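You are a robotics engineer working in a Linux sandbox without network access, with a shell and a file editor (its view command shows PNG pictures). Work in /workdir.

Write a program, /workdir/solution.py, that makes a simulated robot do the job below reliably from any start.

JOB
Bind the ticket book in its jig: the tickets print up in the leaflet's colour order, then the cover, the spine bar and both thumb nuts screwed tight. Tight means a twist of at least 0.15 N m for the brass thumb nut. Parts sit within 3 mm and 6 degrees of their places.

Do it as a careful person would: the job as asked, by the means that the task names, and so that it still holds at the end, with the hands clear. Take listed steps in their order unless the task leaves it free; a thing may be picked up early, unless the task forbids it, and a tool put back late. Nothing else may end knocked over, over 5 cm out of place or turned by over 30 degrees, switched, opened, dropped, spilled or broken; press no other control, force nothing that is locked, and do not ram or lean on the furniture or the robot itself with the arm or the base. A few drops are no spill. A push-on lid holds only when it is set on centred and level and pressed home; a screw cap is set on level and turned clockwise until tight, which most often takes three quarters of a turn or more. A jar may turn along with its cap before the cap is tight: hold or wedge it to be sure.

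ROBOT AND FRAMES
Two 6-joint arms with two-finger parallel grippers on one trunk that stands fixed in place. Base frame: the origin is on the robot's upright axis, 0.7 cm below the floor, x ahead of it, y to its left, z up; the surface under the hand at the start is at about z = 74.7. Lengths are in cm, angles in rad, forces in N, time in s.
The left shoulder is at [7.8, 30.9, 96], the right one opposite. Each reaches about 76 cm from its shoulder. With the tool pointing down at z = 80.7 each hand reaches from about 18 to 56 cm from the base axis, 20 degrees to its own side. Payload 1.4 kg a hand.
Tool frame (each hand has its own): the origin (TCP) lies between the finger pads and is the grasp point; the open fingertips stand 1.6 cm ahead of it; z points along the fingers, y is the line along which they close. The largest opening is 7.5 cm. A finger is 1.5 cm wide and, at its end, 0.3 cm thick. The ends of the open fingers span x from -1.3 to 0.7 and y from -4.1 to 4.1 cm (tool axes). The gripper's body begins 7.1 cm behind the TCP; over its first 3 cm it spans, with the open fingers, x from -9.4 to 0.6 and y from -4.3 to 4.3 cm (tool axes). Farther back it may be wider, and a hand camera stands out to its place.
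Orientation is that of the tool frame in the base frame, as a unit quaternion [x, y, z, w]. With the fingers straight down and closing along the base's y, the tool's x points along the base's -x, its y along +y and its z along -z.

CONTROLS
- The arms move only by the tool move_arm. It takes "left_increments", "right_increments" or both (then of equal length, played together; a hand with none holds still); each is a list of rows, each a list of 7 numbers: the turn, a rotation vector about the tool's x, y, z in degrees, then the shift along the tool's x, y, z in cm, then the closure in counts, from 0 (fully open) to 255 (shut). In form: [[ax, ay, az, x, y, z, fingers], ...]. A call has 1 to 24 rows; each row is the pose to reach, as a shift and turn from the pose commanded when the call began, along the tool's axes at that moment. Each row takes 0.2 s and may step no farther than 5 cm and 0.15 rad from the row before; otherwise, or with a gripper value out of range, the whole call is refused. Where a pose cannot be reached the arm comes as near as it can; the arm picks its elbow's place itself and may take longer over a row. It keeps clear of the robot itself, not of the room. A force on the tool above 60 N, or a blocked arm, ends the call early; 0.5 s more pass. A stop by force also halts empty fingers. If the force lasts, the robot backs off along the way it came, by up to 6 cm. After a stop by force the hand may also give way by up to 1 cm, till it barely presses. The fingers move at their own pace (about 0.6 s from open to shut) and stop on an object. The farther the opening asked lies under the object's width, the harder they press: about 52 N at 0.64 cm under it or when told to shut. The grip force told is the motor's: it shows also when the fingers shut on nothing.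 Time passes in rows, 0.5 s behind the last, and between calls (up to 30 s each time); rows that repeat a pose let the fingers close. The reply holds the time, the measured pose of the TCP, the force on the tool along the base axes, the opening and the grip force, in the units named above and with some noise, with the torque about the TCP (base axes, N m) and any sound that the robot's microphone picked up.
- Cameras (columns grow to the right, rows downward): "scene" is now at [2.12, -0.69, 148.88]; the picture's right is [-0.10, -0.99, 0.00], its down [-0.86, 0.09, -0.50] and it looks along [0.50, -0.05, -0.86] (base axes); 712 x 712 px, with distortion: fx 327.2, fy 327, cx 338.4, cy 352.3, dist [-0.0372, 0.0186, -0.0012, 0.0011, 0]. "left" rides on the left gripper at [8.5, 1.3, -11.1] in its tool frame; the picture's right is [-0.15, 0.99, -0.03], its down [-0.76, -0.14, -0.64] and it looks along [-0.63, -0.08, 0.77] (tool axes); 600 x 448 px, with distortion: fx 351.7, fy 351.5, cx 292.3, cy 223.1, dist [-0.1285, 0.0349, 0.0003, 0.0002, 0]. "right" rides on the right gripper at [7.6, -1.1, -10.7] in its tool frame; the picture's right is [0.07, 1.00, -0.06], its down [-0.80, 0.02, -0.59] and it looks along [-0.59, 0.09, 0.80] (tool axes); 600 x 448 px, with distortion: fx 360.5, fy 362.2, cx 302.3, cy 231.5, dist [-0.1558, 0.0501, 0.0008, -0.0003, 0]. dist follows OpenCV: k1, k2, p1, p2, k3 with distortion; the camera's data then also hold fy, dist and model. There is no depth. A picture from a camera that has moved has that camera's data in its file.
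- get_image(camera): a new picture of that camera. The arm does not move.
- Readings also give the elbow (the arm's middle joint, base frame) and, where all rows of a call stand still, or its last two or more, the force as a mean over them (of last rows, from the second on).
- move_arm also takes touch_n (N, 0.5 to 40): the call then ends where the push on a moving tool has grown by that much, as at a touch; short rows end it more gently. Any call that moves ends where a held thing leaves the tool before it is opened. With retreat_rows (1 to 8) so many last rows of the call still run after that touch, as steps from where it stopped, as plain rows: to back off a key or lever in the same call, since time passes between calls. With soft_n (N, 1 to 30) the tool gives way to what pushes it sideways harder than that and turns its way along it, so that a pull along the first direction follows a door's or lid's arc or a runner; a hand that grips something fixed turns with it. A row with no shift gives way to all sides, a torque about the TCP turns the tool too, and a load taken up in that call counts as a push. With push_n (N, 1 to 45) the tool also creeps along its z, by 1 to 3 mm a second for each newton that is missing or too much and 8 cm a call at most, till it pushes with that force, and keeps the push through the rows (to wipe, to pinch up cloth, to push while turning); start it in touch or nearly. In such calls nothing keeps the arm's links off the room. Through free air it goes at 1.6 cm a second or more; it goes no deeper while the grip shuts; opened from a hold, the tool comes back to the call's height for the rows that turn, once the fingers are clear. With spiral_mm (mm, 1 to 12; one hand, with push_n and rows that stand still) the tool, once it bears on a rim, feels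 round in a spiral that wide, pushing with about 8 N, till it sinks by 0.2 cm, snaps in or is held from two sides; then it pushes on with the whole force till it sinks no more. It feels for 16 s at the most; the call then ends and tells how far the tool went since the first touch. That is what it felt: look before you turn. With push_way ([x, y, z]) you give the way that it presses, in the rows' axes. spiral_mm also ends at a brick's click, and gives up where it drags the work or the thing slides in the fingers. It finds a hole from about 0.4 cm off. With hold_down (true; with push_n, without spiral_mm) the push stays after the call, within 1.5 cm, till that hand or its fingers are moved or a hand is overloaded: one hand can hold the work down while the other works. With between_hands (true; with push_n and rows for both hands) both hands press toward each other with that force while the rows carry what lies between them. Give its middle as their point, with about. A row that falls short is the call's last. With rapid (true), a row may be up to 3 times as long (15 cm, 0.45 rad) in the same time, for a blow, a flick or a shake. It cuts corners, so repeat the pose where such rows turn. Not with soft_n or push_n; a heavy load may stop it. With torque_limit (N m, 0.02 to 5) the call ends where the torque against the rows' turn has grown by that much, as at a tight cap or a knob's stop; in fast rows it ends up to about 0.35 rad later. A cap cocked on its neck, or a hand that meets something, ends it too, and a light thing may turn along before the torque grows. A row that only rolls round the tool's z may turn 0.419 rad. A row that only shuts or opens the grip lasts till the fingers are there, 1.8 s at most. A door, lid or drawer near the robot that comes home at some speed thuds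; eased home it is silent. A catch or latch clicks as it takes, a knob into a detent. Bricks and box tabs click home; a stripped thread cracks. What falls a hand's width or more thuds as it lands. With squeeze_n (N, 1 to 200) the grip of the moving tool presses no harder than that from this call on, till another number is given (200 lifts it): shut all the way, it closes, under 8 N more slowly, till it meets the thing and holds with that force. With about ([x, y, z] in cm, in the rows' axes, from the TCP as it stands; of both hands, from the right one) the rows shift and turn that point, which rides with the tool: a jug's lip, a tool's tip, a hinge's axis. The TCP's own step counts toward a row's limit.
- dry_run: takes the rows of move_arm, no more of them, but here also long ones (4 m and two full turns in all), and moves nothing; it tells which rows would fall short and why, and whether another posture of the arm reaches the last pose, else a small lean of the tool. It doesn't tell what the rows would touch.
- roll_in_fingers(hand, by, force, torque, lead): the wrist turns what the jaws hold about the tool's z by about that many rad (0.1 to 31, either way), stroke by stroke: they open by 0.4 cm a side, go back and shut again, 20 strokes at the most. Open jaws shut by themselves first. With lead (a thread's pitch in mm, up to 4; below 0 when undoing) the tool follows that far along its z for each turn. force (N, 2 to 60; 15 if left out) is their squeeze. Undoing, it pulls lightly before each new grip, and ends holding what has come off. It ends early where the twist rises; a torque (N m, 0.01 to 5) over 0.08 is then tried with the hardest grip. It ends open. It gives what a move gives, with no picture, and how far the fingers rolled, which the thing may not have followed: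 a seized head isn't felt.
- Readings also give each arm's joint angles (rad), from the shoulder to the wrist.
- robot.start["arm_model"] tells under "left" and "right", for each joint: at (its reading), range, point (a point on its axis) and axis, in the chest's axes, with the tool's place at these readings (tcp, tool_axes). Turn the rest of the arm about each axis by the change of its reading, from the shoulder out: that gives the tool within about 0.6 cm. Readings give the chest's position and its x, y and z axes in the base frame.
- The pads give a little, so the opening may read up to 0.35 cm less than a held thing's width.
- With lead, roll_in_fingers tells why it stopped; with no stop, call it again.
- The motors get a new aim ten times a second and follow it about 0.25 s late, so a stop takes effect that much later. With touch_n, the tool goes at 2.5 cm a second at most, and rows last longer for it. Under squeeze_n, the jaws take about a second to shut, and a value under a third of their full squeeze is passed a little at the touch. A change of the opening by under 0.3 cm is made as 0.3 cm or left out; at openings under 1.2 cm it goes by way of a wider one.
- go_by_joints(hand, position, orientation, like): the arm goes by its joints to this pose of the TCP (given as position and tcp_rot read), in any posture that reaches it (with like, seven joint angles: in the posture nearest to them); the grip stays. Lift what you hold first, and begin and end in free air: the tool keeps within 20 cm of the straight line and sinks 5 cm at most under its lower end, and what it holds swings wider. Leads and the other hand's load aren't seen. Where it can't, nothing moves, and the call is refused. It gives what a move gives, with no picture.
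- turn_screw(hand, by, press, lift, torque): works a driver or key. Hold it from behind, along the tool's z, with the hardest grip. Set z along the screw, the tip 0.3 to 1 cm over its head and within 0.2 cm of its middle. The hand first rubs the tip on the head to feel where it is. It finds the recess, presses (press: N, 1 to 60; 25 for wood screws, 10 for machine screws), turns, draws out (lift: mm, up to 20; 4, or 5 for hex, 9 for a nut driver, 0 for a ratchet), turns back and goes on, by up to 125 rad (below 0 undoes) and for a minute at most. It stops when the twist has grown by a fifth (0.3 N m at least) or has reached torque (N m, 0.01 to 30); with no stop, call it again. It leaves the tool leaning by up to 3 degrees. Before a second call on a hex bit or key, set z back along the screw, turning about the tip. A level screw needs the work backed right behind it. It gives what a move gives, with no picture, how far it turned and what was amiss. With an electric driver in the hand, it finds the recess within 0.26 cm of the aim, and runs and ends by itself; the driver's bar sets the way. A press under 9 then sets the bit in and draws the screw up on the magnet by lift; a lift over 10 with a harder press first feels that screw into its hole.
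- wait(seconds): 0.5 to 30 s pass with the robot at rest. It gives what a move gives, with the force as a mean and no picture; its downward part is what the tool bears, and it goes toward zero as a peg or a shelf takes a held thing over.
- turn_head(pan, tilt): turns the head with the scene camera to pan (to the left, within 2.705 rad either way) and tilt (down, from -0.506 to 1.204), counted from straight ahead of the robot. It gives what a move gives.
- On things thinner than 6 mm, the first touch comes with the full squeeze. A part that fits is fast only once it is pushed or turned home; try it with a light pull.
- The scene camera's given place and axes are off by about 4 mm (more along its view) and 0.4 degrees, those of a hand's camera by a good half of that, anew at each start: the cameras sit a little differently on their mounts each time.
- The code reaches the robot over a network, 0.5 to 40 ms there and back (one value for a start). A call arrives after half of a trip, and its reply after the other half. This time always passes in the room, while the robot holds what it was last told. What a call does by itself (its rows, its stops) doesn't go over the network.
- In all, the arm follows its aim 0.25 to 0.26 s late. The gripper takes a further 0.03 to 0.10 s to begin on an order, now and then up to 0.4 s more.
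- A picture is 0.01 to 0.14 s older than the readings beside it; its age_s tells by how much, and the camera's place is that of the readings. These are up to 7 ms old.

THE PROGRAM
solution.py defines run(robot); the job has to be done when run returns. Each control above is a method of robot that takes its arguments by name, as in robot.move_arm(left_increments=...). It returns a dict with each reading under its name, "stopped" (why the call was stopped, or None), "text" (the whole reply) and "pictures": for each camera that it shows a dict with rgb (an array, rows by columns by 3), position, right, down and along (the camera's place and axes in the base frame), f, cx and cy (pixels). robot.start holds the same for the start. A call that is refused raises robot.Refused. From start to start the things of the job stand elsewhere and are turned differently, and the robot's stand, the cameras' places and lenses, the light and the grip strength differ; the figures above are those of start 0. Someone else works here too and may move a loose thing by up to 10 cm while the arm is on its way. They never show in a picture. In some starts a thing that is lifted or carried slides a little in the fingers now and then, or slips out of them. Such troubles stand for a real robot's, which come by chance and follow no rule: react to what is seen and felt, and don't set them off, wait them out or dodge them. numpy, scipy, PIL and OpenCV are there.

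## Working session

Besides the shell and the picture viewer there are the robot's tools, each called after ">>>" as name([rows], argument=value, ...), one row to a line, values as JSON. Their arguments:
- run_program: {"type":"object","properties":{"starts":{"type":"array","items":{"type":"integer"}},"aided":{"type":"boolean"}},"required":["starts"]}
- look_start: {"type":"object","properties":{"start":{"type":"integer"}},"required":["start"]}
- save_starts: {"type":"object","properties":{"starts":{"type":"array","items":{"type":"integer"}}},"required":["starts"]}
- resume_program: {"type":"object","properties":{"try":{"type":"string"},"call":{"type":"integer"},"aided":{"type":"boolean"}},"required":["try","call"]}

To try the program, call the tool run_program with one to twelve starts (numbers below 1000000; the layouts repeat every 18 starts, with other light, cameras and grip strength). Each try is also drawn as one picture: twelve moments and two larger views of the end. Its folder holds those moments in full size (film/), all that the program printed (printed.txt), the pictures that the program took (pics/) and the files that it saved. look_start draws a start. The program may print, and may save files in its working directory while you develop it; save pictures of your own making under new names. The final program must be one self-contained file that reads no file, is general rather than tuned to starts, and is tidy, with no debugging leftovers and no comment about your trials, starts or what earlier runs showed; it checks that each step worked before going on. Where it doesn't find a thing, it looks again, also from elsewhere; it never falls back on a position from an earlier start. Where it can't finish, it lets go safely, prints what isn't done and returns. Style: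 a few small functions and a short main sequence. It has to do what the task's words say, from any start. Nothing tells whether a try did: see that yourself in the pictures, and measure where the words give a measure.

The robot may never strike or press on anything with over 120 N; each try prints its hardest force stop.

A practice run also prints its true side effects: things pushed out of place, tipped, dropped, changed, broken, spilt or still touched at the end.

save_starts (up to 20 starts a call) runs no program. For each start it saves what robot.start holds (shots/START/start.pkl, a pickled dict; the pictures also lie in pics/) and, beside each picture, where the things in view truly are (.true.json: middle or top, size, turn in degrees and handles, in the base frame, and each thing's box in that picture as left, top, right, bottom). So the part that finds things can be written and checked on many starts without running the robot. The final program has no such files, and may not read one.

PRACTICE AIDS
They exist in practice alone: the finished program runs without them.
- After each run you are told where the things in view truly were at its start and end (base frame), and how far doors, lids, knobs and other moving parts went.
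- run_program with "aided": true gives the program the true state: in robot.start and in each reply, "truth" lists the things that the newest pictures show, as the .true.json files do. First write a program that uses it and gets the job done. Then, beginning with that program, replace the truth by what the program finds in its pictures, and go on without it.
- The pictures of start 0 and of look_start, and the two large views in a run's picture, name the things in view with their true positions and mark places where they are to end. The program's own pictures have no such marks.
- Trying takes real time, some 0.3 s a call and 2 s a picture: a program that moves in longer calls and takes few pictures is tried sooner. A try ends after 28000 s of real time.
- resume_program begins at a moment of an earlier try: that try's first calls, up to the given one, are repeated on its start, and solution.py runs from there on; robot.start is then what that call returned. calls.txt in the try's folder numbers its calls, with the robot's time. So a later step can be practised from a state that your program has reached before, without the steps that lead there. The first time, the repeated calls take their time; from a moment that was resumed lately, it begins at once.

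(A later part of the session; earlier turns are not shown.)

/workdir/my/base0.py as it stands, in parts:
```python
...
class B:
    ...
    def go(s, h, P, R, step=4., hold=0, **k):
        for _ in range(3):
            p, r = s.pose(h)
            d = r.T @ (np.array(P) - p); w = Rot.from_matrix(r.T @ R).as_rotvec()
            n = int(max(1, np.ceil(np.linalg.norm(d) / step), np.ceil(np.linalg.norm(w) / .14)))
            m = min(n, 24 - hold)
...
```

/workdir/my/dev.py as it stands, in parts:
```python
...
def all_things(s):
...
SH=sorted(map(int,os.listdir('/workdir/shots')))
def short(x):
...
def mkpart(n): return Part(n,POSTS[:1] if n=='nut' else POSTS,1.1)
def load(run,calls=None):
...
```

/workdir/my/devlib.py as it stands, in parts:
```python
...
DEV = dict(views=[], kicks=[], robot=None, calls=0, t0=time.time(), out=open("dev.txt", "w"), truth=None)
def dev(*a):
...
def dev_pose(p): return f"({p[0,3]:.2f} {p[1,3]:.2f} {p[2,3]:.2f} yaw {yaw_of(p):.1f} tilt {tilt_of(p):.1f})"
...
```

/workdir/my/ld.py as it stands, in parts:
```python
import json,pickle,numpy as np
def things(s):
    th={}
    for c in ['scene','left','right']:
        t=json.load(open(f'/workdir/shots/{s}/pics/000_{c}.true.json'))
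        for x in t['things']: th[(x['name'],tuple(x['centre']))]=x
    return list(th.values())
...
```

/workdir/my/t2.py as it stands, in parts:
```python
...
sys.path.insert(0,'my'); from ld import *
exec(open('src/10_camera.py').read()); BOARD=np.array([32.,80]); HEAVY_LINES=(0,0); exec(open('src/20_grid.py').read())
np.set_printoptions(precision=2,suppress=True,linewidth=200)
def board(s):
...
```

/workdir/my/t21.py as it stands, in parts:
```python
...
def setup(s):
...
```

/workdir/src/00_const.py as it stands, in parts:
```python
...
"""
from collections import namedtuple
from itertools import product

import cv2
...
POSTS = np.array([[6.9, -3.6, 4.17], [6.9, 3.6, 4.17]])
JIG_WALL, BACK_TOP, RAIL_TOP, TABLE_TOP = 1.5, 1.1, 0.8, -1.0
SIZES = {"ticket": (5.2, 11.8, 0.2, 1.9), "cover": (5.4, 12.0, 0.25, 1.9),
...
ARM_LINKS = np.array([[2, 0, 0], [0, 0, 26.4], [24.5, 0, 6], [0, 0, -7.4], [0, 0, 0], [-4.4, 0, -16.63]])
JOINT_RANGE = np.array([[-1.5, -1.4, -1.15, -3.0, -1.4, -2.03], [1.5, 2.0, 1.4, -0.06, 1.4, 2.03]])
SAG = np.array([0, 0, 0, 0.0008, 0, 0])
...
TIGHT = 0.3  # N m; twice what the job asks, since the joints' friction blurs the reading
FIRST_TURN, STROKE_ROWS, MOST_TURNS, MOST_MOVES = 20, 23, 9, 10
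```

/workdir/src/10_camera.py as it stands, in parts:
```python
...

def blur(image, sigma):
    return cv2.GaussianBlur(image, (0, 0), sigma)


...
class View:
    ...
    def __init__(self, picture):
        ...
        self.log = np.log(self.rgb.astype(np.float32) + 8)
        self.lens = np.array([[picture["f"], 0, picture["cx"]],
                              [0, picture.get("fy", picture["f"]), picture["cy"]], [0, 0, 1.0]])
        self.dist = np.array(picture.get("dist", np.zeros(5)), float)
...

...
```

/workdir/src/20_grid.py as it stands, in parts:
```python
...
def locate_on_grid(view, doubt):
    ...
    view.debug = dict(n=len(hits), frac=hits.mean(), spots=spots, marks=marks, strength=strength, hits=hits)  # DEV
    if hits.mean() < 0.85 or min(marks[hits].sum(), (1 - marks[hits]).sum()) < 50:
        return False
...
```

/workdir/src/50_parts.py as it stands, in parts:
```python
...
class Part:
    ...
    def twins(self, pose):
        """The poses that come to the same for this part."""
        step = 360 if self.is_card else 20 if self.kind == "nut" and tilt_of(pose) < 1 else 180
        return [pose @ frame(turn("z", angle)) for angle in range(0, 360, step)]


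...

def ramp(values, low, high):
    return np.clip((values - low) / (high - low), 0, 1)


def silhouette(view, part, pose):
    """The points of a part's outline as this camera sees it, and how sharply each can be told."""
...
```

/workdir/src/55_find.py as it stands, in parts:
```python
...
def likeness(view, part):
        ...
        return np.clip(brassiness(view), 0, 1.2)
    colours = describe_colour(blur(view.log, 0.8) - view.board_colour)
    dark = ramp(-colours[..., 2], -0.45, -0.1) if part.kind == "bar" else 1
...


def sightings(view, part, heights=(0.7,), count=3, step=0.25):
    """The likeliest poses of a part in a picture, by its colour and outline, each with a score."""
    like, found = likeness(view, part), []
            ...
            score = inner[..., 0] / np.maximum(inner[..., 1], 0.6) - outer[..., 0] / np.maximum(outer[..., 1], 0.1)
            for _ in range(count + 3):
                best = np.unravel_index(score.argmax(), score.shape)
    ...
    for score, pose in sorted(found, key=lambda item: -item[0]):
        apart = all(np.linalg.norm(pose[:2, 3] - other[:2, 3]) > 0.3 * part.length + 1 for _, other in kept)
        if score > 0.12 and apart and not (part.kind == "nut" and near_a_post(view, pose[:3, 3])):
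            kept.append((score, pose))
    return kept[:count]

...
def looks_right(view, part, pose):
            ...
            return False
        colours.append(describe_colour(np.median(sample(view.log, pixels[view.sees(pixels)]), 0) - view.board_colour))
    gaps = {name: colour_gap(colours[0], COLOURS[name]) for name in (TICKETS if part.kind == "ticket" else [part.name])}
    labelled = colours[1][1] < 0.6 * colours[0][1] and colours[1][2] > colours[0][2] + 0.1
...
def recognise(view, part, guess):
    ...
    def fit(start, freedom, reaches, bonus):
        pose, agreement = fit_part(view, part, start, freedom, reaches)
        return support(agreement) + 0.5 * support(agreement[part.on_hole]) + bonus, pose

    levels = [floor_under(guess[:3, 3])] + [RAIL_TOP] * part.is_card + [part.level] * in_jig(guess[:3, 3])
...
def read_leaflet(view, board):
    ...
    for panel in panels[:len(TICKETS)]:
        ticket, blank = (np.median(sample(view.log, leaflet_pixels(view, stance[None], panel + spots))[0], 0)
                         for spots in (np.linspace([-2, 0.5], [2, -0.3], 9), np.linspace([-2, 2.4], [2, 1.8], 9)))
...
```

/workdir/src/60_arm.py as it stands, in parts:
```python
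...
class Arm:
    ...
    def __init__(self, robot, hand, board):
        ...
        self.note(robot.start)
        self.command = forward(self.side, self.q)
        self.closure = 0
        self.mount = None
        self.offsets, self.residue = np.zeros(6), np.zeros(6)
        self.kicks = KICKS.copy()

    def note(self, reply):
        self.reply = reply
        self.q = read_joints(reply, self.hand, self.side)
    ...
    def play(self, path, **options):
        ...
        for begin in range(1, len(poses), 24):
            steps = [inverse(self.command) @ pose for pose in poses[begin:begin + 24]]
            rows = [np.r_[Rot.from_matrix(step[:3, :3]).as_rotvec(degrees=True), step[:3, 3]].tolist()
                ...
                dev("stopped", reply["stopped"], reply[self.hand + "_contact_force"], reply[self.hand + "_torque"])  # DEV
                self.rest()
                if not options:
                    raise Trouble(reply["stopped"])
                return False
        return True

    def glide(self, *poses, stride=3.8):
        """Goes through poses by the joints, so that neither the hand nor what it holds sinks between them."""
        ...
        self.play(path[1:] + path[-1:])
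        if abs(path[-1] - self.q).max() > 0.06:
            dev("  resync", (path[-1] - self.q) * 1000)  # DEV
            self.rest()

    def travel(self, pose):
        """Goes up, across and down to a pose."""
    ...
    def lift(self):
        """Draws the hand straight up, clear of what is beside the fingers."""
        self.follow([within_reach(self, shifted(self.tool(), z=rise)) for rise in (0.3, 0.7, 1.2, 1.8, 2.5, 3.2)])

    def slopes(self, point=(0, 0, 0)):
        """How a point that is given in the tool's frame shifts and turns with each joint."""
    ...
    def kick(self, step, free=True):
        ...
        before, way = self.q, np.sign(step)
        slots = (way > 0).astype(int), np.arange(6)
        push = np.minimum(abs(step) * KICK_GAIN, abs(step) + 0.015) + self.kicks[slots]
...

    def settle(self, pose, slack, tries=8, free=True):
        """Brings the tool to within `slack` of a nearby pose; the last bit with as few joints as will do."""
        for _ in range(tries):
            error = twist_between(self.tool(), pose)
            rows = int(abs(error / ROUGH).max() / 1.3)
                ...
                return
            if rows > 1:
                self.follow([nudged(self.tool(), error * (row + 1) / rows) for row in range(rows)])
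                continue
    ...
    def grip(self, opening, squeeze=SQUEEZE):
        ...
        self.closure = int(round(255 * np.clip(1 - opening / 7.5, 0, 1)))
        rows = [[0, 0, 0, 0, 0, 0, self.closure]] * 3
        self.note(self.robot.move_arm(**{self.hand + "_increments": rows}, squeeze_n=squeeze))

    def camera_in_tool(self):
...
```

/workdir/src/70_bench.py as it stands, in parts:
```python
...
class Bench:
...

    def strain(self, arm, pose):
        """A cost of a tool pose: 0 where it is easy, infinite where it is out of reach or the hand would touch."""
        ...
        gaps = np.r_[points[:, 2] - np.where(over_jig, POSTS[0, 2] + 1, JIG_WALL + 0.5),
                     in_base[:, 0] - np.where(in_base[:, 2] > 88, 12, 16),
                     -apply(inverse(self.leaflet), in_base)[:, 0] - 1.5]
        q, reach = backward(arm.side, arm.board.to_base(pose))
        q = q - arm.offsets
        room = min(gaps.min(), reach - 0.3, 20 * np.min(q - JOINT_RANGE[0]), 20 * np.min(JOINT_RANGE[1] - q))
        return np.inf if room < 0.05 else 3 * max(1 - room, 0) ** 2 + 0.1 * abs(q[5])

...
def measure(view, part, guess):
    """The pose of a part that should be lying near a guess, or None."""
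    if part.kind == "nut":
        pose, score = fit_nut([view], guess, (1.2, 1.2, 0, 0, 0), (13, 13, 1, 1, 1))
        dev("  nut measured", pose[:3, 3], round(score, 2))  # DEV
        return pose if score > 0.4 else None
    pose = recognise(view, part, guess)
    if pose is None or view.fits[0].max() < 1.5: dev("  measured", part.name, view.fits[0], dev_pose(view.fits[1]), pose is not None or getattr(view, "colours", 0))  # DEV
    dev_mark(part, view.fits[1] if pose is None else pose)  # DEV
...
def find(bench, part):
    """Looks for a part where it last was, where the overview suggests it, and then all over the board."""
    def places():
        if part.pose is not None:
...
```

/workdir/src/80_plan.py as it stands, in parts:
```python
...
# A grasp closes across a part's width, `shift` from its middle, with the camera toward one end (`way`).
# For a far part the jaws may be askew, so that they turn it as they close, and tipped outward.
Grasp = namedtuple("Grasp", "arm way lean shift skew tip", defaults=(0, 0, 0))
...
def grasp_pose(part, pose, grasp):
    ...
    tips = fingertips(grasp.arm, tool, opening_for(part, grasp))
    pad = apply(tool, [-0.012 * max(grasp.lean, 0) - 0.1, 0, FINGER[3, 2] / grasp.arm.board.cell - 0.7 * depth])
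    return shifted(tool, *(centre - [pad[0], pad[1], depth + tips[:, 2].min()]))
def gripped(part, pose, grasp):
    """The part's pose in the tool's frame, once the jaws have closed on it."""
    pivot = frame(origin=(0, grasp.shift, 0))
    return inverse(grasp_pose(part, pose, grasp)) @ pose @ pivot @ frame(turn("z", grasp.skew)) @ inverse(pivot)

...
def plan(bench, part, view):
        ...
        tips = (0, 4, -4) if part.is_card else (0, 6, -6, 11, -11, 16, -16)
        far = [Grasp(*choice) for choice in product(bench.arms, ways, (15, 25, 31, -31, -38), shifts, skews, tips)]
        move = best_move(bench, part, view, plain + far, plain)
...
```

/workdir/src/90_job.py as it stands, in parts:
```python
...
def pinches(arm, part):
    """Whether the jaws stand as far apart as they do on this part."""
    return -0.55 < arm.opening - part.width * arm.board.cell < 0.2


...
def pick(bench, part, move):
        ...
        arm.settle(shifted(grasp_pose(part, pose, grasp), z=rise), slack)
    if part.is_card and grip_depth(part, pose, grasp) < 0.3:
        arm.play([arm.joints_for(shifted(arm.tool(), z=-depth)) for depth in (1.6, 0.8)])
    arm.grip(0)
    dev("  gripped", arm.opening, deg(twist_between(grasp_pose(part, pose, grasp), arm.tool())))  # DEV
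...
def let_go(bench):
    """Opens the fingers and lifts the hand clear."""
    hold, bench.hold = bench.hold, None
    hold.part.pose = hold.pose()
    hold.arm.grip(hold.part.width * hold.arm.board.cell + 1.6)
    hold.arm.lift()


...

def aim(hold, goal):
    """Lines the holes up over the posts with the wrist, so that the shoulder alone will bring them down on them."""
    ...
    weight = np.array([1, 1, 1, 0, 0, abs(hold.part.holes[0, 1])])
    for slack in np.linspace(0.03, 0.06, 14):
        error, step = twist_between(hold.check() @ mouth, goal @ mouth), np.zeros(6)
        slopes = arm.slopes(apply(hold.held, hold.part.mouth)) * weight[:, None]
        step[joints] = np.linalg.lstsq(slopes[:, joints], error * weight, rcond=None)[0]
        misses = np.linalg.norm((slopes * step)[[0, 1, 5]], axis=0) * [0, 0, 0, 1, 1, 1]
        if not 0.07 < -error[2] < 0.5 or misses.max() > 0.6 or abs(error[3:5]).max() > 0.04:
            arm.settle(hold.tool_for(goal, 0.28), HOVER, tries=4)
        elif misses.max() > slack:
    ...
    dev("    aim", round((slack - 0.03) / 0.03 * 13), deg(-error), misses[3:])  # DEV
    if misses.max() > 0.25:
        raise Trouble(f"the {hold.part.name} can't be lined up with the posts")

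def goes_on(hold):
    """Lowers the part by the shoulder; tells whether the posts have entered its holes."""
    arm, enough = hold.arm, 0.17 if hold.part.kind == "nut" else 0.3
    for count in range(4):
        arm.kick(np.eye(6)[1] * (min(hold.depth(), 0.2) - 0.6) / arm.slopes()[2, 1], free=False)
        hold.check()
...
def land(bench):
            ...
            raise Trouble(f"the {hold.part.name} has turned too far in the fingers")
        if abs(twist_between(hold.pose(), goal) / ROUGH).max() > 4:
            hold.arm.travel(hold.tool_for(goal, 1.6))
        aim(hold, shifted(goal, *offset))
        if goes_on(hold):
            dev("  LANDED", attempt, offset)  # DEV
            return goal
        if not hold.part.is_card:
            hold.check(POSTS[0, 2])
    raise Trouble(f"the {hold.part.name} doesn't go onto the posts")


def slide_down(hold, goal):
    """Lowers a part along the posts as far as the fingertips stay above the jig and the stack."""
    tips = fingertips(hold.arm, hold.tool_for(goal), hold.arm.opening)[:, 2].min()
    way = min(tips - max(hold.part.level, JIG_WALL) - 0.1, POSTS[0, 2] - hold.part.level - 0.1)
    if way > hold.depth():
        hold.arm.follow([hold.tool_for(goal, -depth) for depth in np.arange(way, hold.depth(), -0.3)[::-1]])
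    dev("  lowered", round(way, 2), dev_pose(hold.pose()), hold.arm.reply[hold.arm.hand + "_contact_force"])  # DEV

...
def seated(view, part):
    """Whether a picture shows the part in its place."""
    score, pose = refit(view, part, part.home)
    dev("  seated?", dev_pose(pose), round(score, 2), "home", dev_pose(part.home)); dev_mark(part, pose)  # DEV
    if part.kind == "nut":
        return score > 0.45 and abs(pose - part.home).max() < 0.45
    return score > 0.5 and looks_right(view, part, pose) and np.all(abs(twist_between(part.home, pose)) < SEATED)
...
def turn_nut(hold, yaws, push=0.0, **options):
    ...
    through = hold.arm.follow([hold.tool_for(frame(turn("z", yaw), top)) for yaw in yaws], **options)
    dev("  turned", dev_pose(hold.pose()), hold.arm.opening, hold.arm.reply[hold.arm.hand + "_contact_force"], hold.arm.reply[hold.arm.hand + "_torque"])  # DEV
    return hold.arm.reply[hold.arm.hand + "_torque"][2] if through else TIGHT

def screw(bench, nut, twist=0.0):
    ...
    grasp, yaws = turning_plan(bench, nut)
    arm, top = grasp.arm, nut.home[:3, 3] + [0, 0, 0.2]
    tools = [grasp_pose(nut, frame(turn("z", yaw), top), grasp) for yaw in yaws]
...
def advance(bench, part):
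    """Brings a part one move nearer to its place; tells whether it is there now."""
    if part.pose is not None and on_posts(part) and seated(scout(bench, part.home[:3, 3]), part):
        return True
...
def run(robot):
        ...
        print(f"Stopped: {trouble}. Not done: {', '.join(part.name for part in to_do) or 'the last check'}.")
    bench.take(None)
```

```bash
cd /workdir; cp -r src my/src_before_ctx5; cat > my/ed1.py <<'EOF'
def sub(f, a, b):
    s = open('src/' + f).read()
    assert s.count(a) == 1, (f, a, s.count(a))
    open('src/' + f, 'w').write(s.replace(a, b))
EOF
cat > my/e1.py <<'EOF'
from ed1 import sub
sub('00_const.py', '-1.4, -2.03], [1.5, 2.0, 1.4, -0.06, 1.4, 2.03]]', '-1.4, -2.02], [1.5, 2.0, 1.4, -0.06, 1.4, 2.02]]')
sub('00_const.py', '= 20, 23, 9, 10', '= 20, 23, 12, 10')
sub('00_const.py', 'from collections import namedtuple\n', 'from collections import namedtuple\nfrom contextlib import suppress\n')
sub('10_camera.py', '''+ 8)
        self.lens''', '''+ 8)
        self.shade = self.log + 0.12 * ramp(self.rgb.astype(np.float32), 246, 254)  # a full channel is brighter still
        self.lens''')
sub('10_camera.py', '''def blur(''', '''def ramp(values, low, high):
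    return np.clip((values - low) / (high - low), 0, 1)


def blur(''')
sub('50_parts.py', '''def ramp(values, low, high):
    return np.clip((values - low) / (high - low), 0, 1)


''', '')
sub('50_parts.py', 'else 20 if self.kind', 'else 10 if self.kind')
sub('20_grid.py', 'hits.mean() < 0.85', 'hits.mean() < 0.7')
sub('55_find.py', 'describe_colour(blur(view.log, 0.8)', 'describe_colour(blur(view.shade, 0.8)')
sub('55_find.py', '''        colours.append(describe_colour(np.median(sample(view.log, pixels[view.sees(pixels)]), 0) - view.board_colour))
''', '''        shade = np.median(sample(view.shade, pixels[view.sees(pixels)]), 0)
        colours.append(describe_colour(shade - view.board_colour))
''')
sub('55_find.py', 'sample(view.log, leaflet_pixels', 'sample(view.shade, leaflet_pixels')
sub('55_find.py', 'def sightings(view, part, heights=(0.7,), count=3, step=0.25):\n    """The likeliest poses of a part in a picture, by its colour and outline, each with a score."""',
 'def sightings(view, part, heights, least, step=0.25):\n    """Rough poses of a part in a picture, by its colour and outline; the likeliest comes first."""')
sub('55_find.py', 'range(count + 3)', 'range(6)')
sub('55_find.py', '''+ 1 for _, other in kept)
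        if score > 0.12 and apart and not (part.kind == "nut" and near_a_post(view, pose[:3, 3])):
            kept.append((score, pose))
    return kept[:count]''', '''+ 1 for other in kept)
        if score > least and apart and not (part.kind == "nut" and near_a_post(view, pose[:3, 3])):
            kept.append(pose)
    return kept''')
sub('55_find.py', '''        return support(agreement) + 0.5 * support(agreement[part.on_hole]) + bonus, pose
''', '''        sunk = pose[2, 3] < floor_under(pose[:3, 3]) + part.thick - 0.8
        return support(agreement) + 0.5 * support(agreement[part.on_hole]) + bonus - sunk, pose
''')

# arm
sub('60_arm.py', '''        self.closure = 0
''', '''        self.closure, self.twist = 0, 0.0
''')
sub('60_arm.py', '''        self.command = forward(self.side, self.q)
        try:
            self.note(self.robot.go_by_joints(hand=self.hand, position=self.command[:3, 3].tolist(),
                                              orientation=Rot.from_matrix(self.command[:3, :3]).as_quat().tolist(),
                                              like=self.reply[self.hand + "_joint angles"]))
        except self.robot.Refused as refusal:
            print(f"The {self.hand} arm keeps its commanded pose: {refusal}")
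''', '''        pose = forward(self.side, self.q)
        with suppress(self.robot.Refused):
            self.note(self.robot.go_by_joints(hand=self.hand, position=pose[:3, 3].tolist(),
                                              orientation=Rot.from_matrix(pose[:3, :3]).as_quat().tolist(),
                                              like=self.reply[self.hand + "_joint angles"]))
            self.command = pose
        if self.command is not pose: dev("  REST REFUSED")  # DEV

    def send(self, poses, **options):
        """One call of move_arm through these commanded poses; gives the reason why it was stopped, or None."""
        steps = [inverse(self.command) @ pose for pose in poses]
        rows = [np.r_[Rot.from_matrix(step[:3, :3]).as_rotvec(degrees=True), step[:3, 3]].round(5).tolist()
                + [self.closure] for step in steps]
        reply = self.robot.move_arm(**{self.hand + "_increments": rows}, **options)
        self.note(reply)
        self.command, self.twist = poses[-1], reply[self.hand + "_torque"][2]
        if reply["stopped"]:
            dev("stopped", reply["stopped"], reply[self.hand + "_contact_force"], reply[self.hand + "_torque"])  # DEV
            self.command = forward(self.side, self.q)
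            self.rest()
        return reply["stopped"]
''')
s = open('src/60_arm.py').read()
a, b = s.index('            steps = [inverse(self.command) @ pose for pose in poses[begin'), s.index('    def glide')
sub('60_arm.py', s[a:b], '''            stopped = self.send(poses[begin:begin + 24], **options)
            if stopped and not options:
                raise Trouble(stopped)
            if stopped:
                return False
        if abs(path[-1] - self.q).max() > 0.035:
            if abs(path[-1] - self.q).max() > 0.06: dev("  resync", (path[-1] - self.q) * 1000)  # DEV
            self.rest()
        return True

''')
sub('60_arm.py', '''        if abs(path[-1] - self.q).max() > 0.06:
            dev("  resync", (path[-1] - self.q) * 1000)  # DEV
            self.rest()

    def travel''', '''        self.rest()

    def travel''')
sub('60_arm.py', '''2.5, 3.2)])
''', '''2.5, 3.2)])
        self.rest()
''')
sub('60_arm.py', '''    def settle(self''', '''    def dip(self, depth):
        """Lowers the hand a little by the shoulder alone; it presses lightly on what it meets."""
        self.kick(np.eye(6)[1] * -depth / self.slopes()[2, 1], free=False)

    def settle(self''')
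sub('60_arm.py', '''        for _ in range(tries):
            error''', '''        for count in range(tries):
            error''')
sub('60_arm.py', '''                return
            if rows > 1:''', '''                return
            if count % 3 == 2:
                self.rest()
            if rows > 1:''')
sub('60_arm.py', '''        rows = [[0, 0, 0, 0, 0, 0, self.closure]] * 3
        self.note(self.robot.move_arm(**{self.hand + "_increments": rows}, squeeze_n=squeeze))
''', '''        for _ in range(3):
            if not self.send([self.command] * 3, squeeze_n=squeeze):
                return
''')

# bench
sub('70_bench.py', '''    def strain(self''', '''    def leaflet_gap(self, points):
        """How many cm points lie in front of the leaflet, or beside it."""
        local = apply(inverse(self.leaflet) @ self.board.pose, points * self.board.cell)
        return np.maximum(-local[..., 0], abs(local[..., 1]) - 24)

    def strain(self''')
sub('70_bench.py', '''12, 16),
                     -apply(inverse(self.leaflet), in_base)[:, 0] - 1.5]''', '''12, 16), self.leaflet_gap(points) - 1.5]''')
sub('70_bench.py', '''20 * np.min(q - JOINT_RANGE[0]), 20 * np.min(JOINT_RANGE[1] - q))
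        return np.inf if room < 0.05 else 3 * max(1 - room, 0) ** 2''', '''10 * np.min(q - JOINT_RANGE[0]), 10 * np.min(JOINT_RANGE[1] - q))
        return np.inf if room < 0.05 else 8 * max(1 - room, 0) ** 3''')
s = open('src/70_bench.py').read()
sub('70_bench.py', s[s.index('    def places():'):], '''    def sighted(view, heights=(0.7,) if part.kind == "nut" else (0.7, part.level + 0.8), least=0.3):
        return [pose for pose in sightings(view, part, heights, least) if bench.leaflet_gap(pose[:3, 3]) > 1.5]

    def places():
        if part.pose is not None:
            yield part.pose[:3, 3]
        for pose in sighted(bench.look(), (0.7,), 0.12)[:3]:
            yield pose[:3, 3]
        for y, x in product((0, 17, 34, -17, -34), (-12, 0, 13)):
            yield np.array([x, y, 0.0])

    for place in places():
        view = scout(bench, place)
        for guess in sighted(view)[:2]:
            if np.linalg.norm(guess[:2, 3] - place[:2]) > 5:
                view, place = scout(bench, guess[:3, 3]), guess[:3, 3]
                guess = min(sighted(view) or [guess], key=lambda pose: np.linalg.norm(pose[:3, 3] - place))
            dev("  sighted", part.name, dev_pose(guess))  # DEV
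            part.pose = measure_nut(bench, view, guess) if part.kind == "nut" else measure(view, part, guess)
            if part.pose is not None:
                return view
    raise Trouble(f"the {part.name} is nowhere to be seen")
''')

# plan
sub('80_plan.py', '-0.012 * max(grasp.lean, 0) - 0.1', '-0.011 * grasp.lean - 0.1')
sub('80_plan.py', '# For a far part the jaws may be askew, so that they turn it as they close, and tipped outward.', '# For a far part the jaws may be askew and tipped outward.')
sub('80_plan.py', '''once the jaws have closed on it."""
    pivot = frame(origin=(0, grasp.shift, 0))
    return inverse(grasp_pose(part, pose, grasp)) @ pose @ pivot @ frame(turn("z", grasp.skew)) @ inverse(pivot)''',
'''once the jaws have closed on it; askew, they turn a narrow part."""
    pivot, turned = frame(origin=(0, grasp.shift, 0)), frame(turn("z", 0 if part.is_card else grasp.skew))
    return inverse(grasp_pose(part, pose, grasp)) @ pose @ pivot @ turned @ inverse(pivot)''')
sub('80_plan.py', '''        far = [Grasp(*choice) for choice in product(bench.arms, ways, (15, 25, 31, -31, -38), shifts, skews, tips)]''',
'''        leans = (25, 31, 40, -38) if is_nut else (15, 25, 31, -31, -38)
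        far = [Grasp(*choice) for choice in product(bench.arms, ways, leans, shifts, skews, tips)]''')

# job
sub('90_job.py', 'arm.board.cell < 0.2\n', 'arm.board.cell < 0.2 + part.width / 5\n')
sub('90_job.py', '''    if part.is_card and grip_depth(part, pose, grasp) < 0.3:
        arm.play([arm.joints_for(shifted(arm.tool(), z=-depth)) for depth in (1.6, 0.8)])
''', '''    if grip_depth(part, pose, grasp) < 0.3 if part.is_card else grasp.tip:
        arm.dip(0.6)
        arm.dip(0.6)
''')
sub('90_job.py', '''    hold = bench.hold
    hold.arm.lift()
    try:
        if pinches(hold.arm, hold.part):
''', '''    hold = bench.hold
    try:
        if pinches(hold.arm, hold.part) and not caught(hold):
            hold.arm.lift()
''')
sub('90_job.py', '''def aim(hold, goal):''', '''def book_follows(before, after, post):
    """Whether the book has gone along with the camera between two pictures."""
    points = np.array([[x, y, BAR_TOP - SIZES["bar"][2] * (abs(x - post[0]) > 0.75)]
                       for x in np.arange(2.2, 7.7, 0.06) for y in np.arange(-6.1, 6.1, 0.06)])
    eye = before.pose[:3, 3]
    points = points[np.linalg.norm(np.cross(points - eye, unit(post + [0, 0, 0.5] - eye)), axis=1) > 1.6]
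    points = points[before.sees(before.project(points)) & after.sees(after.project(points))]
    was, image = sample(blur(before.log, 1), before.project(points)), blur(after.log, 1)
    if_moved, if_still = (np.std(sample(image, view.project(points)) - was, 0).mean() for view in (before, after))
    dev("    pull", round(np.linalg.norm(before.project(points) - after.project(points), axis=1).mean(), 1), "moved", round(if_moved, 3), "still", round(if_still, 3), after.pose[:3, 3] - before.pose[:3, 3])  # DEV
    return if_moved < if_still


def caught(hold):
    """Whether the held part is a nut that the thread holds: pulled lightly, it takes the book along."""
    arm = hold.arm
    if hold.part.kind != "nut" or hold.depth() < -0.12 or not in_jig(hold.pose()[:3, 3]):
        return False
    before, height = arm.look(), arm.tool()[2, 3]
    for count in range(5):
        if arm.tool()[2, 3] < height + 0.16:
            arm.dip(arm.tool()[2, 3] - height - 0.22 - 0.05 * count)
    if not book_follows(before, arm.look(), hold.part.posts[0]):
        return False
    arm.dip(arm.tool()[2, 3] - height + 0.2)
    return True


def aim(hold, goal):''')
sub('00_const.py', 'JIG_WALL, BACK_TOP, RAIL_TOP, TABLE_TOP = 1.5, 1.1, 0.8, -1.0', 'JIG_WALL, BACK_TOP, BAR_TOP, RAIL_TOP, TABLE_TOP = 1.5, 1.1, 3.55, 0.8, -1.0')
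sub('90_job.py', '''    for slack in np.linspace(0.03, 0.06, 14):
''', '''    for slack in np.linspace(0.03, 0.06, 14):
        if caught(hold):
            return
''')
sub('90_job.py', '''or abs(error[3:5]).max() > 0.04:
            arm.settle(hold.tool_for(goal, 0.28), HOVER, tries=4)''', '''or np.any(abs(error[3:]) > [0.04, 0.04, 0.12]):
            arm.settle(hold.tool_for(goal, max(0.28, -error[2] / 3)), HOVER, tries=3)''')
sub('90_job.py', '    if misses.max() > 0.25:\n', '    if misses.max() > 0.25 and hold.part.kind != "nut":\n')
sub('90_job.py', '''0.17 if hold.part.kind == "nut" else 0.3
    for count in range(4):
        arm.kick(np.eye(6)[1] * (min(hold.depth(), 0.2) - 0.6) / arm.slopes()[2, 1], free=False)''', '''0.2 if hold.part.kind == "nut" else 0.3
    for count in range(4):
        arm.dip(0.6 - min(hold.depth(), 0.2))''')
sub('90_job.py', '''            break
    return False
''', '''            break
    if not hold.part.is_card:
        hold.check(POSTS[0, 2])
    return False


def bites(hold):
    """Lowers a nut onto its post and gives it a first turn; tells whether the thread has taken it."""
    sunk = goes_on(hold)
    turn_nut(hold, yaw_of(hold.pose()) - np.linspace(5, FIRST_TURN, 4), push=0.3)
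    return sunk or caught(hold)
''')
sub('90_job.py', '''/ ROUGH).max() > 4:
            hold.arm.travel''', '''/ ROUGH).max() > 15:
            hold.arm.travel''')
sub('90_job.py', '''        if goes_on(hold):
            dev("  LANDED", attempt, offset)  # DEV
            return goal
        if not hold.part.is_card:
            hold.check(POSTS[0, 2])
''', '''        if bites(hold) if hold.part.kind == "nut" else goes_on(hold):
            dev("  LANDED", attempt, offset)  # DEV
            return goal
''')
sub('90_job.py', '''    score, pose = refit(view, part, part.home)
''', '''    score, pose = refit(view, part, shifted(part.home, z=0.3 * (part.kind == "nut")))
''')
sub('90_job.py', 'score > 0.45 and abs(pose - part.home).max() < 0.45', 'score > 0.45 and abs(pose - part.home).max() < 0.85')
sub('90_job.py', 'return hold.arm.reply[hold.arm.hand + "_torque"][2] if through', 'return hold.arm.twist if through')
sub('90_job.py', 'hold.arm.reply[hold.arm.hand + "_contact_force"], hold.arm.reply[hold.arm.hand + "_torque"])  # DEV', 'hold.arm.reply[hold.arm.hand + "_contact_force"], hold.arm.twist)  # DEV')
sub('90_job.py', '+ [0, 0, 0.2]', '+ [0, 0, 0.05]')
sub('90_job.py', 'is not None and on_posts(part) and seated', 'is not None and in_jig(part.pose[:3, 3]) and seated')
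sub('90_job.py', '''    if part.kind == "nut":
        turn_nut(hold, yaw_of(goal) - np.linspace(5, FIRST_TURN, 4), push=0.3)
    else:
        slide_down(hold, goal)
    let_go(bench)
    return seated(hold.arm.look(), part)''', '''    if part.kind != "nut":
        slide_down(hold, goal)
    let_go(bench)
    return part.kind == "nut" or seated(hold.arm.look(), part)''')
sub('90_job.py', '''    bench.take(None)
''', '''    with suppress(Trouble):
        if bench.hold:
            put_away(bench)
        bench.take(None)
''')
EOF
PYTHONPATH=my python3 my/e1.py && cd my && time python3 t20.py 3 8 9 11 13
```

```text
3 red:r-12>(-7,0)>l25sh2 ora:r-31>(-7,0)>l25sh2 yel:r-12>(-7,0)>l25sh2 gre:l15k20>(-7,0)>l25sh2 blu:l25k20>(-7,0)>l25sh2 pur:l15sh4 pin:l25sh2 cov:l-31h6 bar:l25sh6 nut:l-31 nut:l-31 turn:l-44/90 turn:l-44/120 5s
8 red:l-12 ora:l-12 yel:l-12 gre:r-12 blu:r-12 pur:l-5h2 pin:r-12 cov:r-12 bar:l-12h2 nut:r25 nut:r5 turn:r-12/165 turn:l-12/165 2s
9 red:r-5 ora:l5>rail>l-5 yel:r-5 gre:l5>rail>l-5 blu:l-5 pur:r-5 pin:r-5 cov:l5>rail>l-5 bar:r-12 nut:r5 nut:r5 turn:r-12/165 turn:l-12/165 3s
11 red:r5 ora:r5 yel:r5 gre:l15>(-7,0)>r5 blu:l5>rail>r5 pur:l25k-10>(-7,0)>r5 pin:r-12h2 cov:l25sk10>(-7,0)>r5 bar:r5 nut:r15 nut:FAIL turn:r-24/150 turn:r-44/135 5s
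13 red:l-25h2 ora:r-5 yel:r-5 gre:r-5 blu:l25s pur:l-12>(-7,0)>r-5 pin:r-5 cov:r-19 bar:l25st-6>(-7,0)>r-12 nut:r5 nut:r5 turn:r-12/165 turn:r-24/150 4s
real	0m21.773s
user	0m20.201s
sys	0m0.386s
```

```bash
cd /workdir/my; cat t21.py; cat > t34.py <<'EOF'
from t21 import *
for s in (11,29):
    b,T=setup(s)
    for x in all_things(s):
        if short(x)!='nut': continue
        p=mkpart('nut'); p.home[2,3]=4.55; P=T.from_base(frame(turn('z',x['yaw']+90),x['centre'])); P[2,3]=1; p.pose=P
        print(x['centre'],P[:3,3],T.values)
        for arm in b.arms:
            print(arm.hand,np.linalg.norm(np.array(x['centre'][:2])-ARM_BASE[:2]*[1,arm.side]))
            for lean in (15,25,31,40,-38):
                print(lean,[ (round(take_cost(b,p,P,Grasp(arm,90,lean,0,0,t))[0],1), round(max(backward(arm.side,T.to_base(grasp_pose(p,tw,Grasp(arm,90,lean,0,0,t))))[1] for tw in p.twins(P)),2)) for t in (0,11,16,22)])
EOF
python3 t34.py | sed 's/np.float64//g' | head -28
```

```text
from dev import *
import dev as D
D.dev=lambda *a: None
def setup(s):
    class R: start=start(s)
    b=Bench(R); b.overview=View(R.start['pictures']['scene']); T=true_board(s) or b.board; b.board=T; b.place_overview()
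    b.leaflet=T.to_base(frame(turn('y',33),(20,0,1)))
    for a in b.arms: a.board=T
    return b,T
if __name__=='__main__':
  for s in map(int,sys.argv[1:]):
    b,T=setup(s); print('layout',s,T.values)
    for x in all_things(s):
        n=short(x)
        if n not in COLOURS and n not in('back','leaflet'): continue
        P=T.from_base(frame(turn('z',x['yaw']+90),x['centre']))
        d=[np.hypot(*(np.array(x['centre'][:2])-[6,30*sd])) for sd in (1,-1)]
        if min(d)>48 or n in('leaflet',): print('  ',n,np.array(x['centre']),dev_pose(P),np.array(d), 'bearing',np.array([bearing(a,P[:3,3]) for a in b.arms]))
[50.4, -1.2, 75.5] [-0.15  9.53  1.  ] [ 49.9  -10.5   75.08  -4.     0.98]
left 54.26601146205606
15 [((0.2), (9.81)), ((3.8), (10.71)), ((5.5), (11.65)), ((7.4), (13.04))]
25 [((0.2), (13.71)), ((3.8), (14.19)), ((5.5), (14.84)), ((7.5), (15.75))]
31 [((0.2), (15.8)), ((5.8), (16.17)), ((12.0), (16.61)), (inf, (17.28))]
40 [(inf, (18.41)), (inf, (18.62)), (inf, (18.86)), (inf, (19.26))]
-38 [((0.0), (11.17)), ((3.7), (11.92)), ((5.3), (12.75)), ((7.4), (13.98))]
right 52.92258497087987
15 [((0.2), (11.14)), ((3.8), (12.06)), ((5.5), (12.99)), ((7.5), (14.36))]
25 [((0.2), (15.05)), ((4.0), (15.56)), ((5.6), (16.19)), ((7.5), (17.06))]
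31 [((0.2), (17.13)), ((5.8), (17.53)), ((12.0), (17.9)), (inf, (18.65))]
40 [(inf, (19.73)), (inf, (19.92)), (inf, (20.22)), (inf, (20.53))]
-38 [((0.0), (12.5)), ((3.7), (13.25)), ((5.3), (14.08)), ((7.4), (15.33))]
[65.6, -6.2, 75.5] [15.72  5.51  1.  ] [ 49.9  -10.5   75.08  -4.     0.98]
left 69.73234543595963
15 [(inf, (-5.67)), (inf, (-4.74)), (inf, (-3.84)), (inf, (-2.45))]
25 [(inf, (-1.81)), (inf, (-1.21)), (inf, (-0.66)), (inf, (0.27))]
31 [(inf, (0.27)), (inf, (0.7)), (inf, (1.15)), (inf, (1.85))]
40 [(inf, (2.93)), (inf, (3.18)), (inf, (3.48)), (inf, (3.91))]
-38 [(inf, (-4.31)), (inf, (-3.54)), (inf, (-2.75)), (inf, (-1.49))]
right 64.17631962024622
15 [(inf, (-0.09)), (inf, (0.82)), (inf, (1.75)), (inf, (3.11))]
25 [(inf, (3.79)), (inf, (4.32)), (inf, (4.94)), (inf, (5.8))]
31 [(inf, (5.88)), (inf, (6.28)), (inf, (6.66)), (inf, (7.41))]
40 [(inf, (8.53)), (inf, (8.73)), (inf, (9.03)), (inf, (9.36))]
-38 [(inf, (1.27)), (inf, (2.01)), (inf, (2.84)), (inf, (4.08))]
[50.4, -1.2, 75.5] [-0.15  9.53  1.  ] [ 49.9  -10.5   75.08  -4.     0.98]
left 54.26601146205606
```

```bash
cd /workdir/my; cat > t34.py <<'EOF'
from t21 import *
b,T=setup(11)
c=pickle.load(open('/workdir/runs/023_start11/cal.pkl','rb')); print(dev_pose(Board(*c['board']).from_base(c['leaflet'])), c['board'], c['arms'][1][0], c['arms'][1][2]*1000)
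b.leaflet=c['leaflet']
print([ (j['range']) for j in start(11)['arm_model']['right']['joints']] if 'joints' in start(11)['arm_model']['right'] else start(11)['arm_model']['right'])
x=[x for x in all_things(11) if short(x)=='nut'][1]
p=mkpart('nut'); P=T.from_base(frame(turn('z',x['yaw']+90),x['centre'])); P[2,3]=1; p.pose=P
arm=b.arms[1]
for lean in (15,25,31,40,-31,-38,-45,-52):
  for t in (0,11,16,-11,-16,22,-22):
    o=[]
    for tw in p.twins(P):
        G=grasp_pose(p,tw,Grasp(arm,90,lean,0,0,t)); q,reach=backward(arm.side,T.to_base(G)); pts=apply(G,HAND)
        over=np.all(abs(pts[:, :2] - POSTS.mean(0)[:2]) < [6, 9], axis=1)
        o.append((min(reach-.3,10*np.min(q-JOINT_RANGE[0]),10*np.min(JOINT_RANGE[1]-q)),(pts[:,2]-np.where(over,5.17,2)).min(),b.leaflet_gap(pts).min()-1.5,yaw_of(tw),reach,*q))
    o=np.array(o); k=o[:,:3].min(1).argmax()
    if o[k,:3].min()>-.6: print(lean,t,o[k])
EOF
python3 t34.py | sed 's/np.float64//g' | head -48
```

```text
(19.22 -8.86 1.00 yaw 3.3 tilt 33.0) [ 50.27 -11.09  75.    -4.39   0.98] [ 49.5  -10.57  74.85  -4.53   0.98] [-7.97  3.65  5.65 14.98  5.78  3.24]
{'at': [-0.0569, -0.0466, 0.0, 1.8031, 1.3816, 1.56521, -0.07732], 'range': [[-2.58309, 3.01942], [-1.53589, 2.05949], [0.0, 0.0], [0.03491, 3.05433], [-1.53589, 1.53589], [0.03491, 3.10669], [-2.05949, 2.05949]], 'point': [[6.0, -30.0, -4.09], [8.0, -30.11, 0.0], [8.0, -30.11, 0.0], [6.77, -30.04, 26.37], [31.91, -31.47, 27.74], [35.88, -31.7, 20.36], [31.95, -31.46, 16.81]], 'axis': [[0.0, 0.0, 1.0], [0.0569, 0.9984, 0.0], [0.0, 0.0, 0.0], [0.0569, 0.9984, 0.0], [0.0569, 0.9984, 0.0], [-0.9984, 0.0569, -0.0034], [0.0038, 0.0054, -1.0]], 'slides': [False, False, False, False, False, False, False], 'tcp': [27.6, -31.48, 3.7], 'tool_axes': [[-0.9998, -0.0204, -0.0039],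 [-0.0204, 0.9998, 0.0053], [0.0038, 0.0054, -1.0]]}
15 -16 [-0.1  -0.02  4.29 58.    0.2   0.47  1.44 -1.16 -0.65 -0.11  2.03]
15 22 [   0.21   -0.51    2.42 -172.      0.51    0.27    1.4    -1.05   -0.77    0.18   -1.76]
15 -22 [ 0.85 -0.51  5.49 48.    1.15  0.48  1.33 -0.91 -0.86 -0.15  1.84]
25 -22 [ 1.15  0.84  6.24 48.    1.45  0.53  1.34 -0.85 -0.96 -0.34  1.8 ]
31 -22 [ 1.11 -0.31  6.47 48.    1.41  0.56  1.37 -0.86 -0.99 -0.45  1.79]
-31 16 [   0.11   -0.2     4.69 -112.      0.41    0.39    1.38   -1.08   -0.87   -0.23   -0.86]
-31 -16 [ -0.21  -0.27   5.15 -42.     0.16   0.42   1.43  -1.17  -0.86  -0.05   0.44]
-31 22 [   0.94   -0.56    6.02 -132.      1.24    0.42    1.3    -0.89   -0.95   -0.38   -1.22]
-31 -22 [ 1.38 -0.56  3.7  -2.    1.68  0.35  1.26 -0.82 -1.02  0.33  1.12]
-38 22 [   1.58   -0.35    6.79 -132.      1.88    0.46    1.26   -0.79   -1.04   -0.52   -1.24]
```

```bash
cd /workdir; ls runs/023_start11 runs/023_start11/film; python3 -c "
import cv2,glob,numpy as np
f=sorted(glob.glob('runs/023_start3/film/*.png')); print([cv2.imread(x).shape for x in f][:3], len(f))
cv2.imwrite('my/m.png',np.vstack([np.hstack([cv2.resize(cv2.imread(x),None,fx=1,fy=1) for x in f[i:i+2]]) for i in (3,7)]))"
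```

```text
runs/023_start11:
cal.pkl
calls.txt
dev.txt
film
film.png
log.pkl
pics
printed.txt
solution.py

runs/023_start11/film:
00_0s.png
01_44s.png
02_79s.png
03_132s.png
04_195s.png
05_301s.png
06_405s.png
07_546s.png
08_664s.png
09_750s.png
10_877s.png
11_1028s.png
[(400, 640, 3), (400, 640, 3), (400, 640, 3)] 12
```

View /workdir/my/m.png

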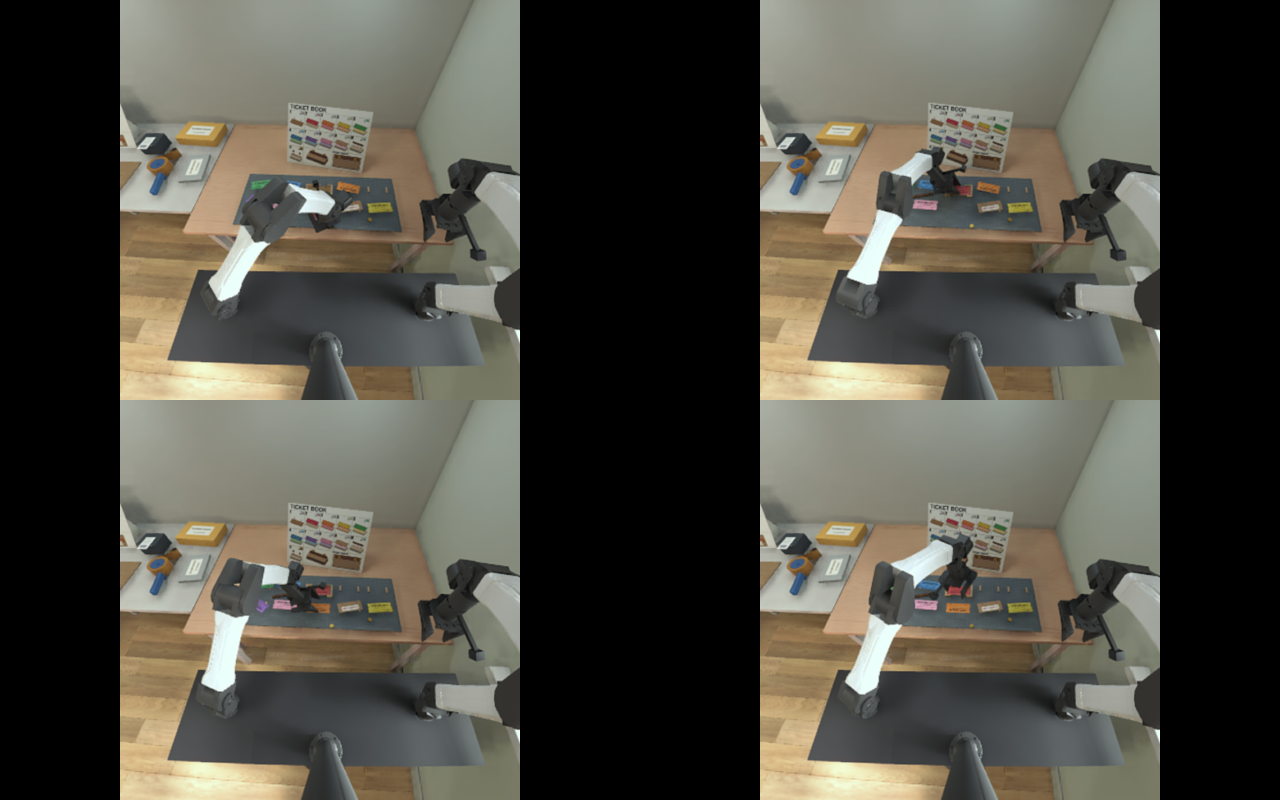

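```bash
cd /workdir/my; cat > t35.py <<'EOF'
from dev import *
ims=[]
for s,hand in ((0,'right'),(3,'right'),(11,'right'),(5,'left'),(7,'left'),(1,'left')):
    st=start(s); v=View(st['pictures']['scene']); T=frame(Rot.from_quat(st[hand+'_tcp_rot']).as_matrix(),st[hand+'_position'])
    C=View(st['pictures'][hand]).read
    c=v.project(apply(T,[3,0,-9])); k=4
    im=cv2.warpAffine(v.rgb[...,::-1],np.float32([[k,0,220-k*c[0]],[0,k,280-k*c[1]]]),(440,560),flags=cv2.INTER_CUBIC)
    im=(255*(im/255.)**.6).astype(np.uint8)
    def pt(p,col): cv2.circle(im,tuple(((v.project(p)-c)*k+[220,280]).astype(int).tolist()),3,col,-1)
    for p in apply(T,HAND): pt(p,(0,0,255))
    pt(C[:3,3],(0,255,0))
    for p in product((-1.25,1.25),(-1.25,1.25),(0,-2.5)): pt(apply(C,p),(255,0,0))
    print((inverse(T)@C)[:3,3])
    ims.append(im)
cv2.imwrite('m.png',np.vstack([np.hstack(ims[:3]),np.hstack(ims[3:])]))
M=np.array([(inverse(frame(Rot.from_quat(start(s)[h+'_tcp_rot']).as_matrix(),start(s)[h+'_position']))@View(start(s)['pictures'][h]).read)[:3,3] for s in SH for h in('left','right')]); print(M.min(0),M.max(0))
EOF
python3 t35.py
```

```text
[  7.58  -1.17 -10.65]
[  8.12  -0.5  -10.85]
[  8.17  -1.16 -11.05]
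[  7.94   0.56 -10.76]
[  7.98   0.82 -11.03]
[  8.16   1.07 -10.77]
[  7.52  -1.42 -11.32] [  8.77   1.3  -10.51]
```

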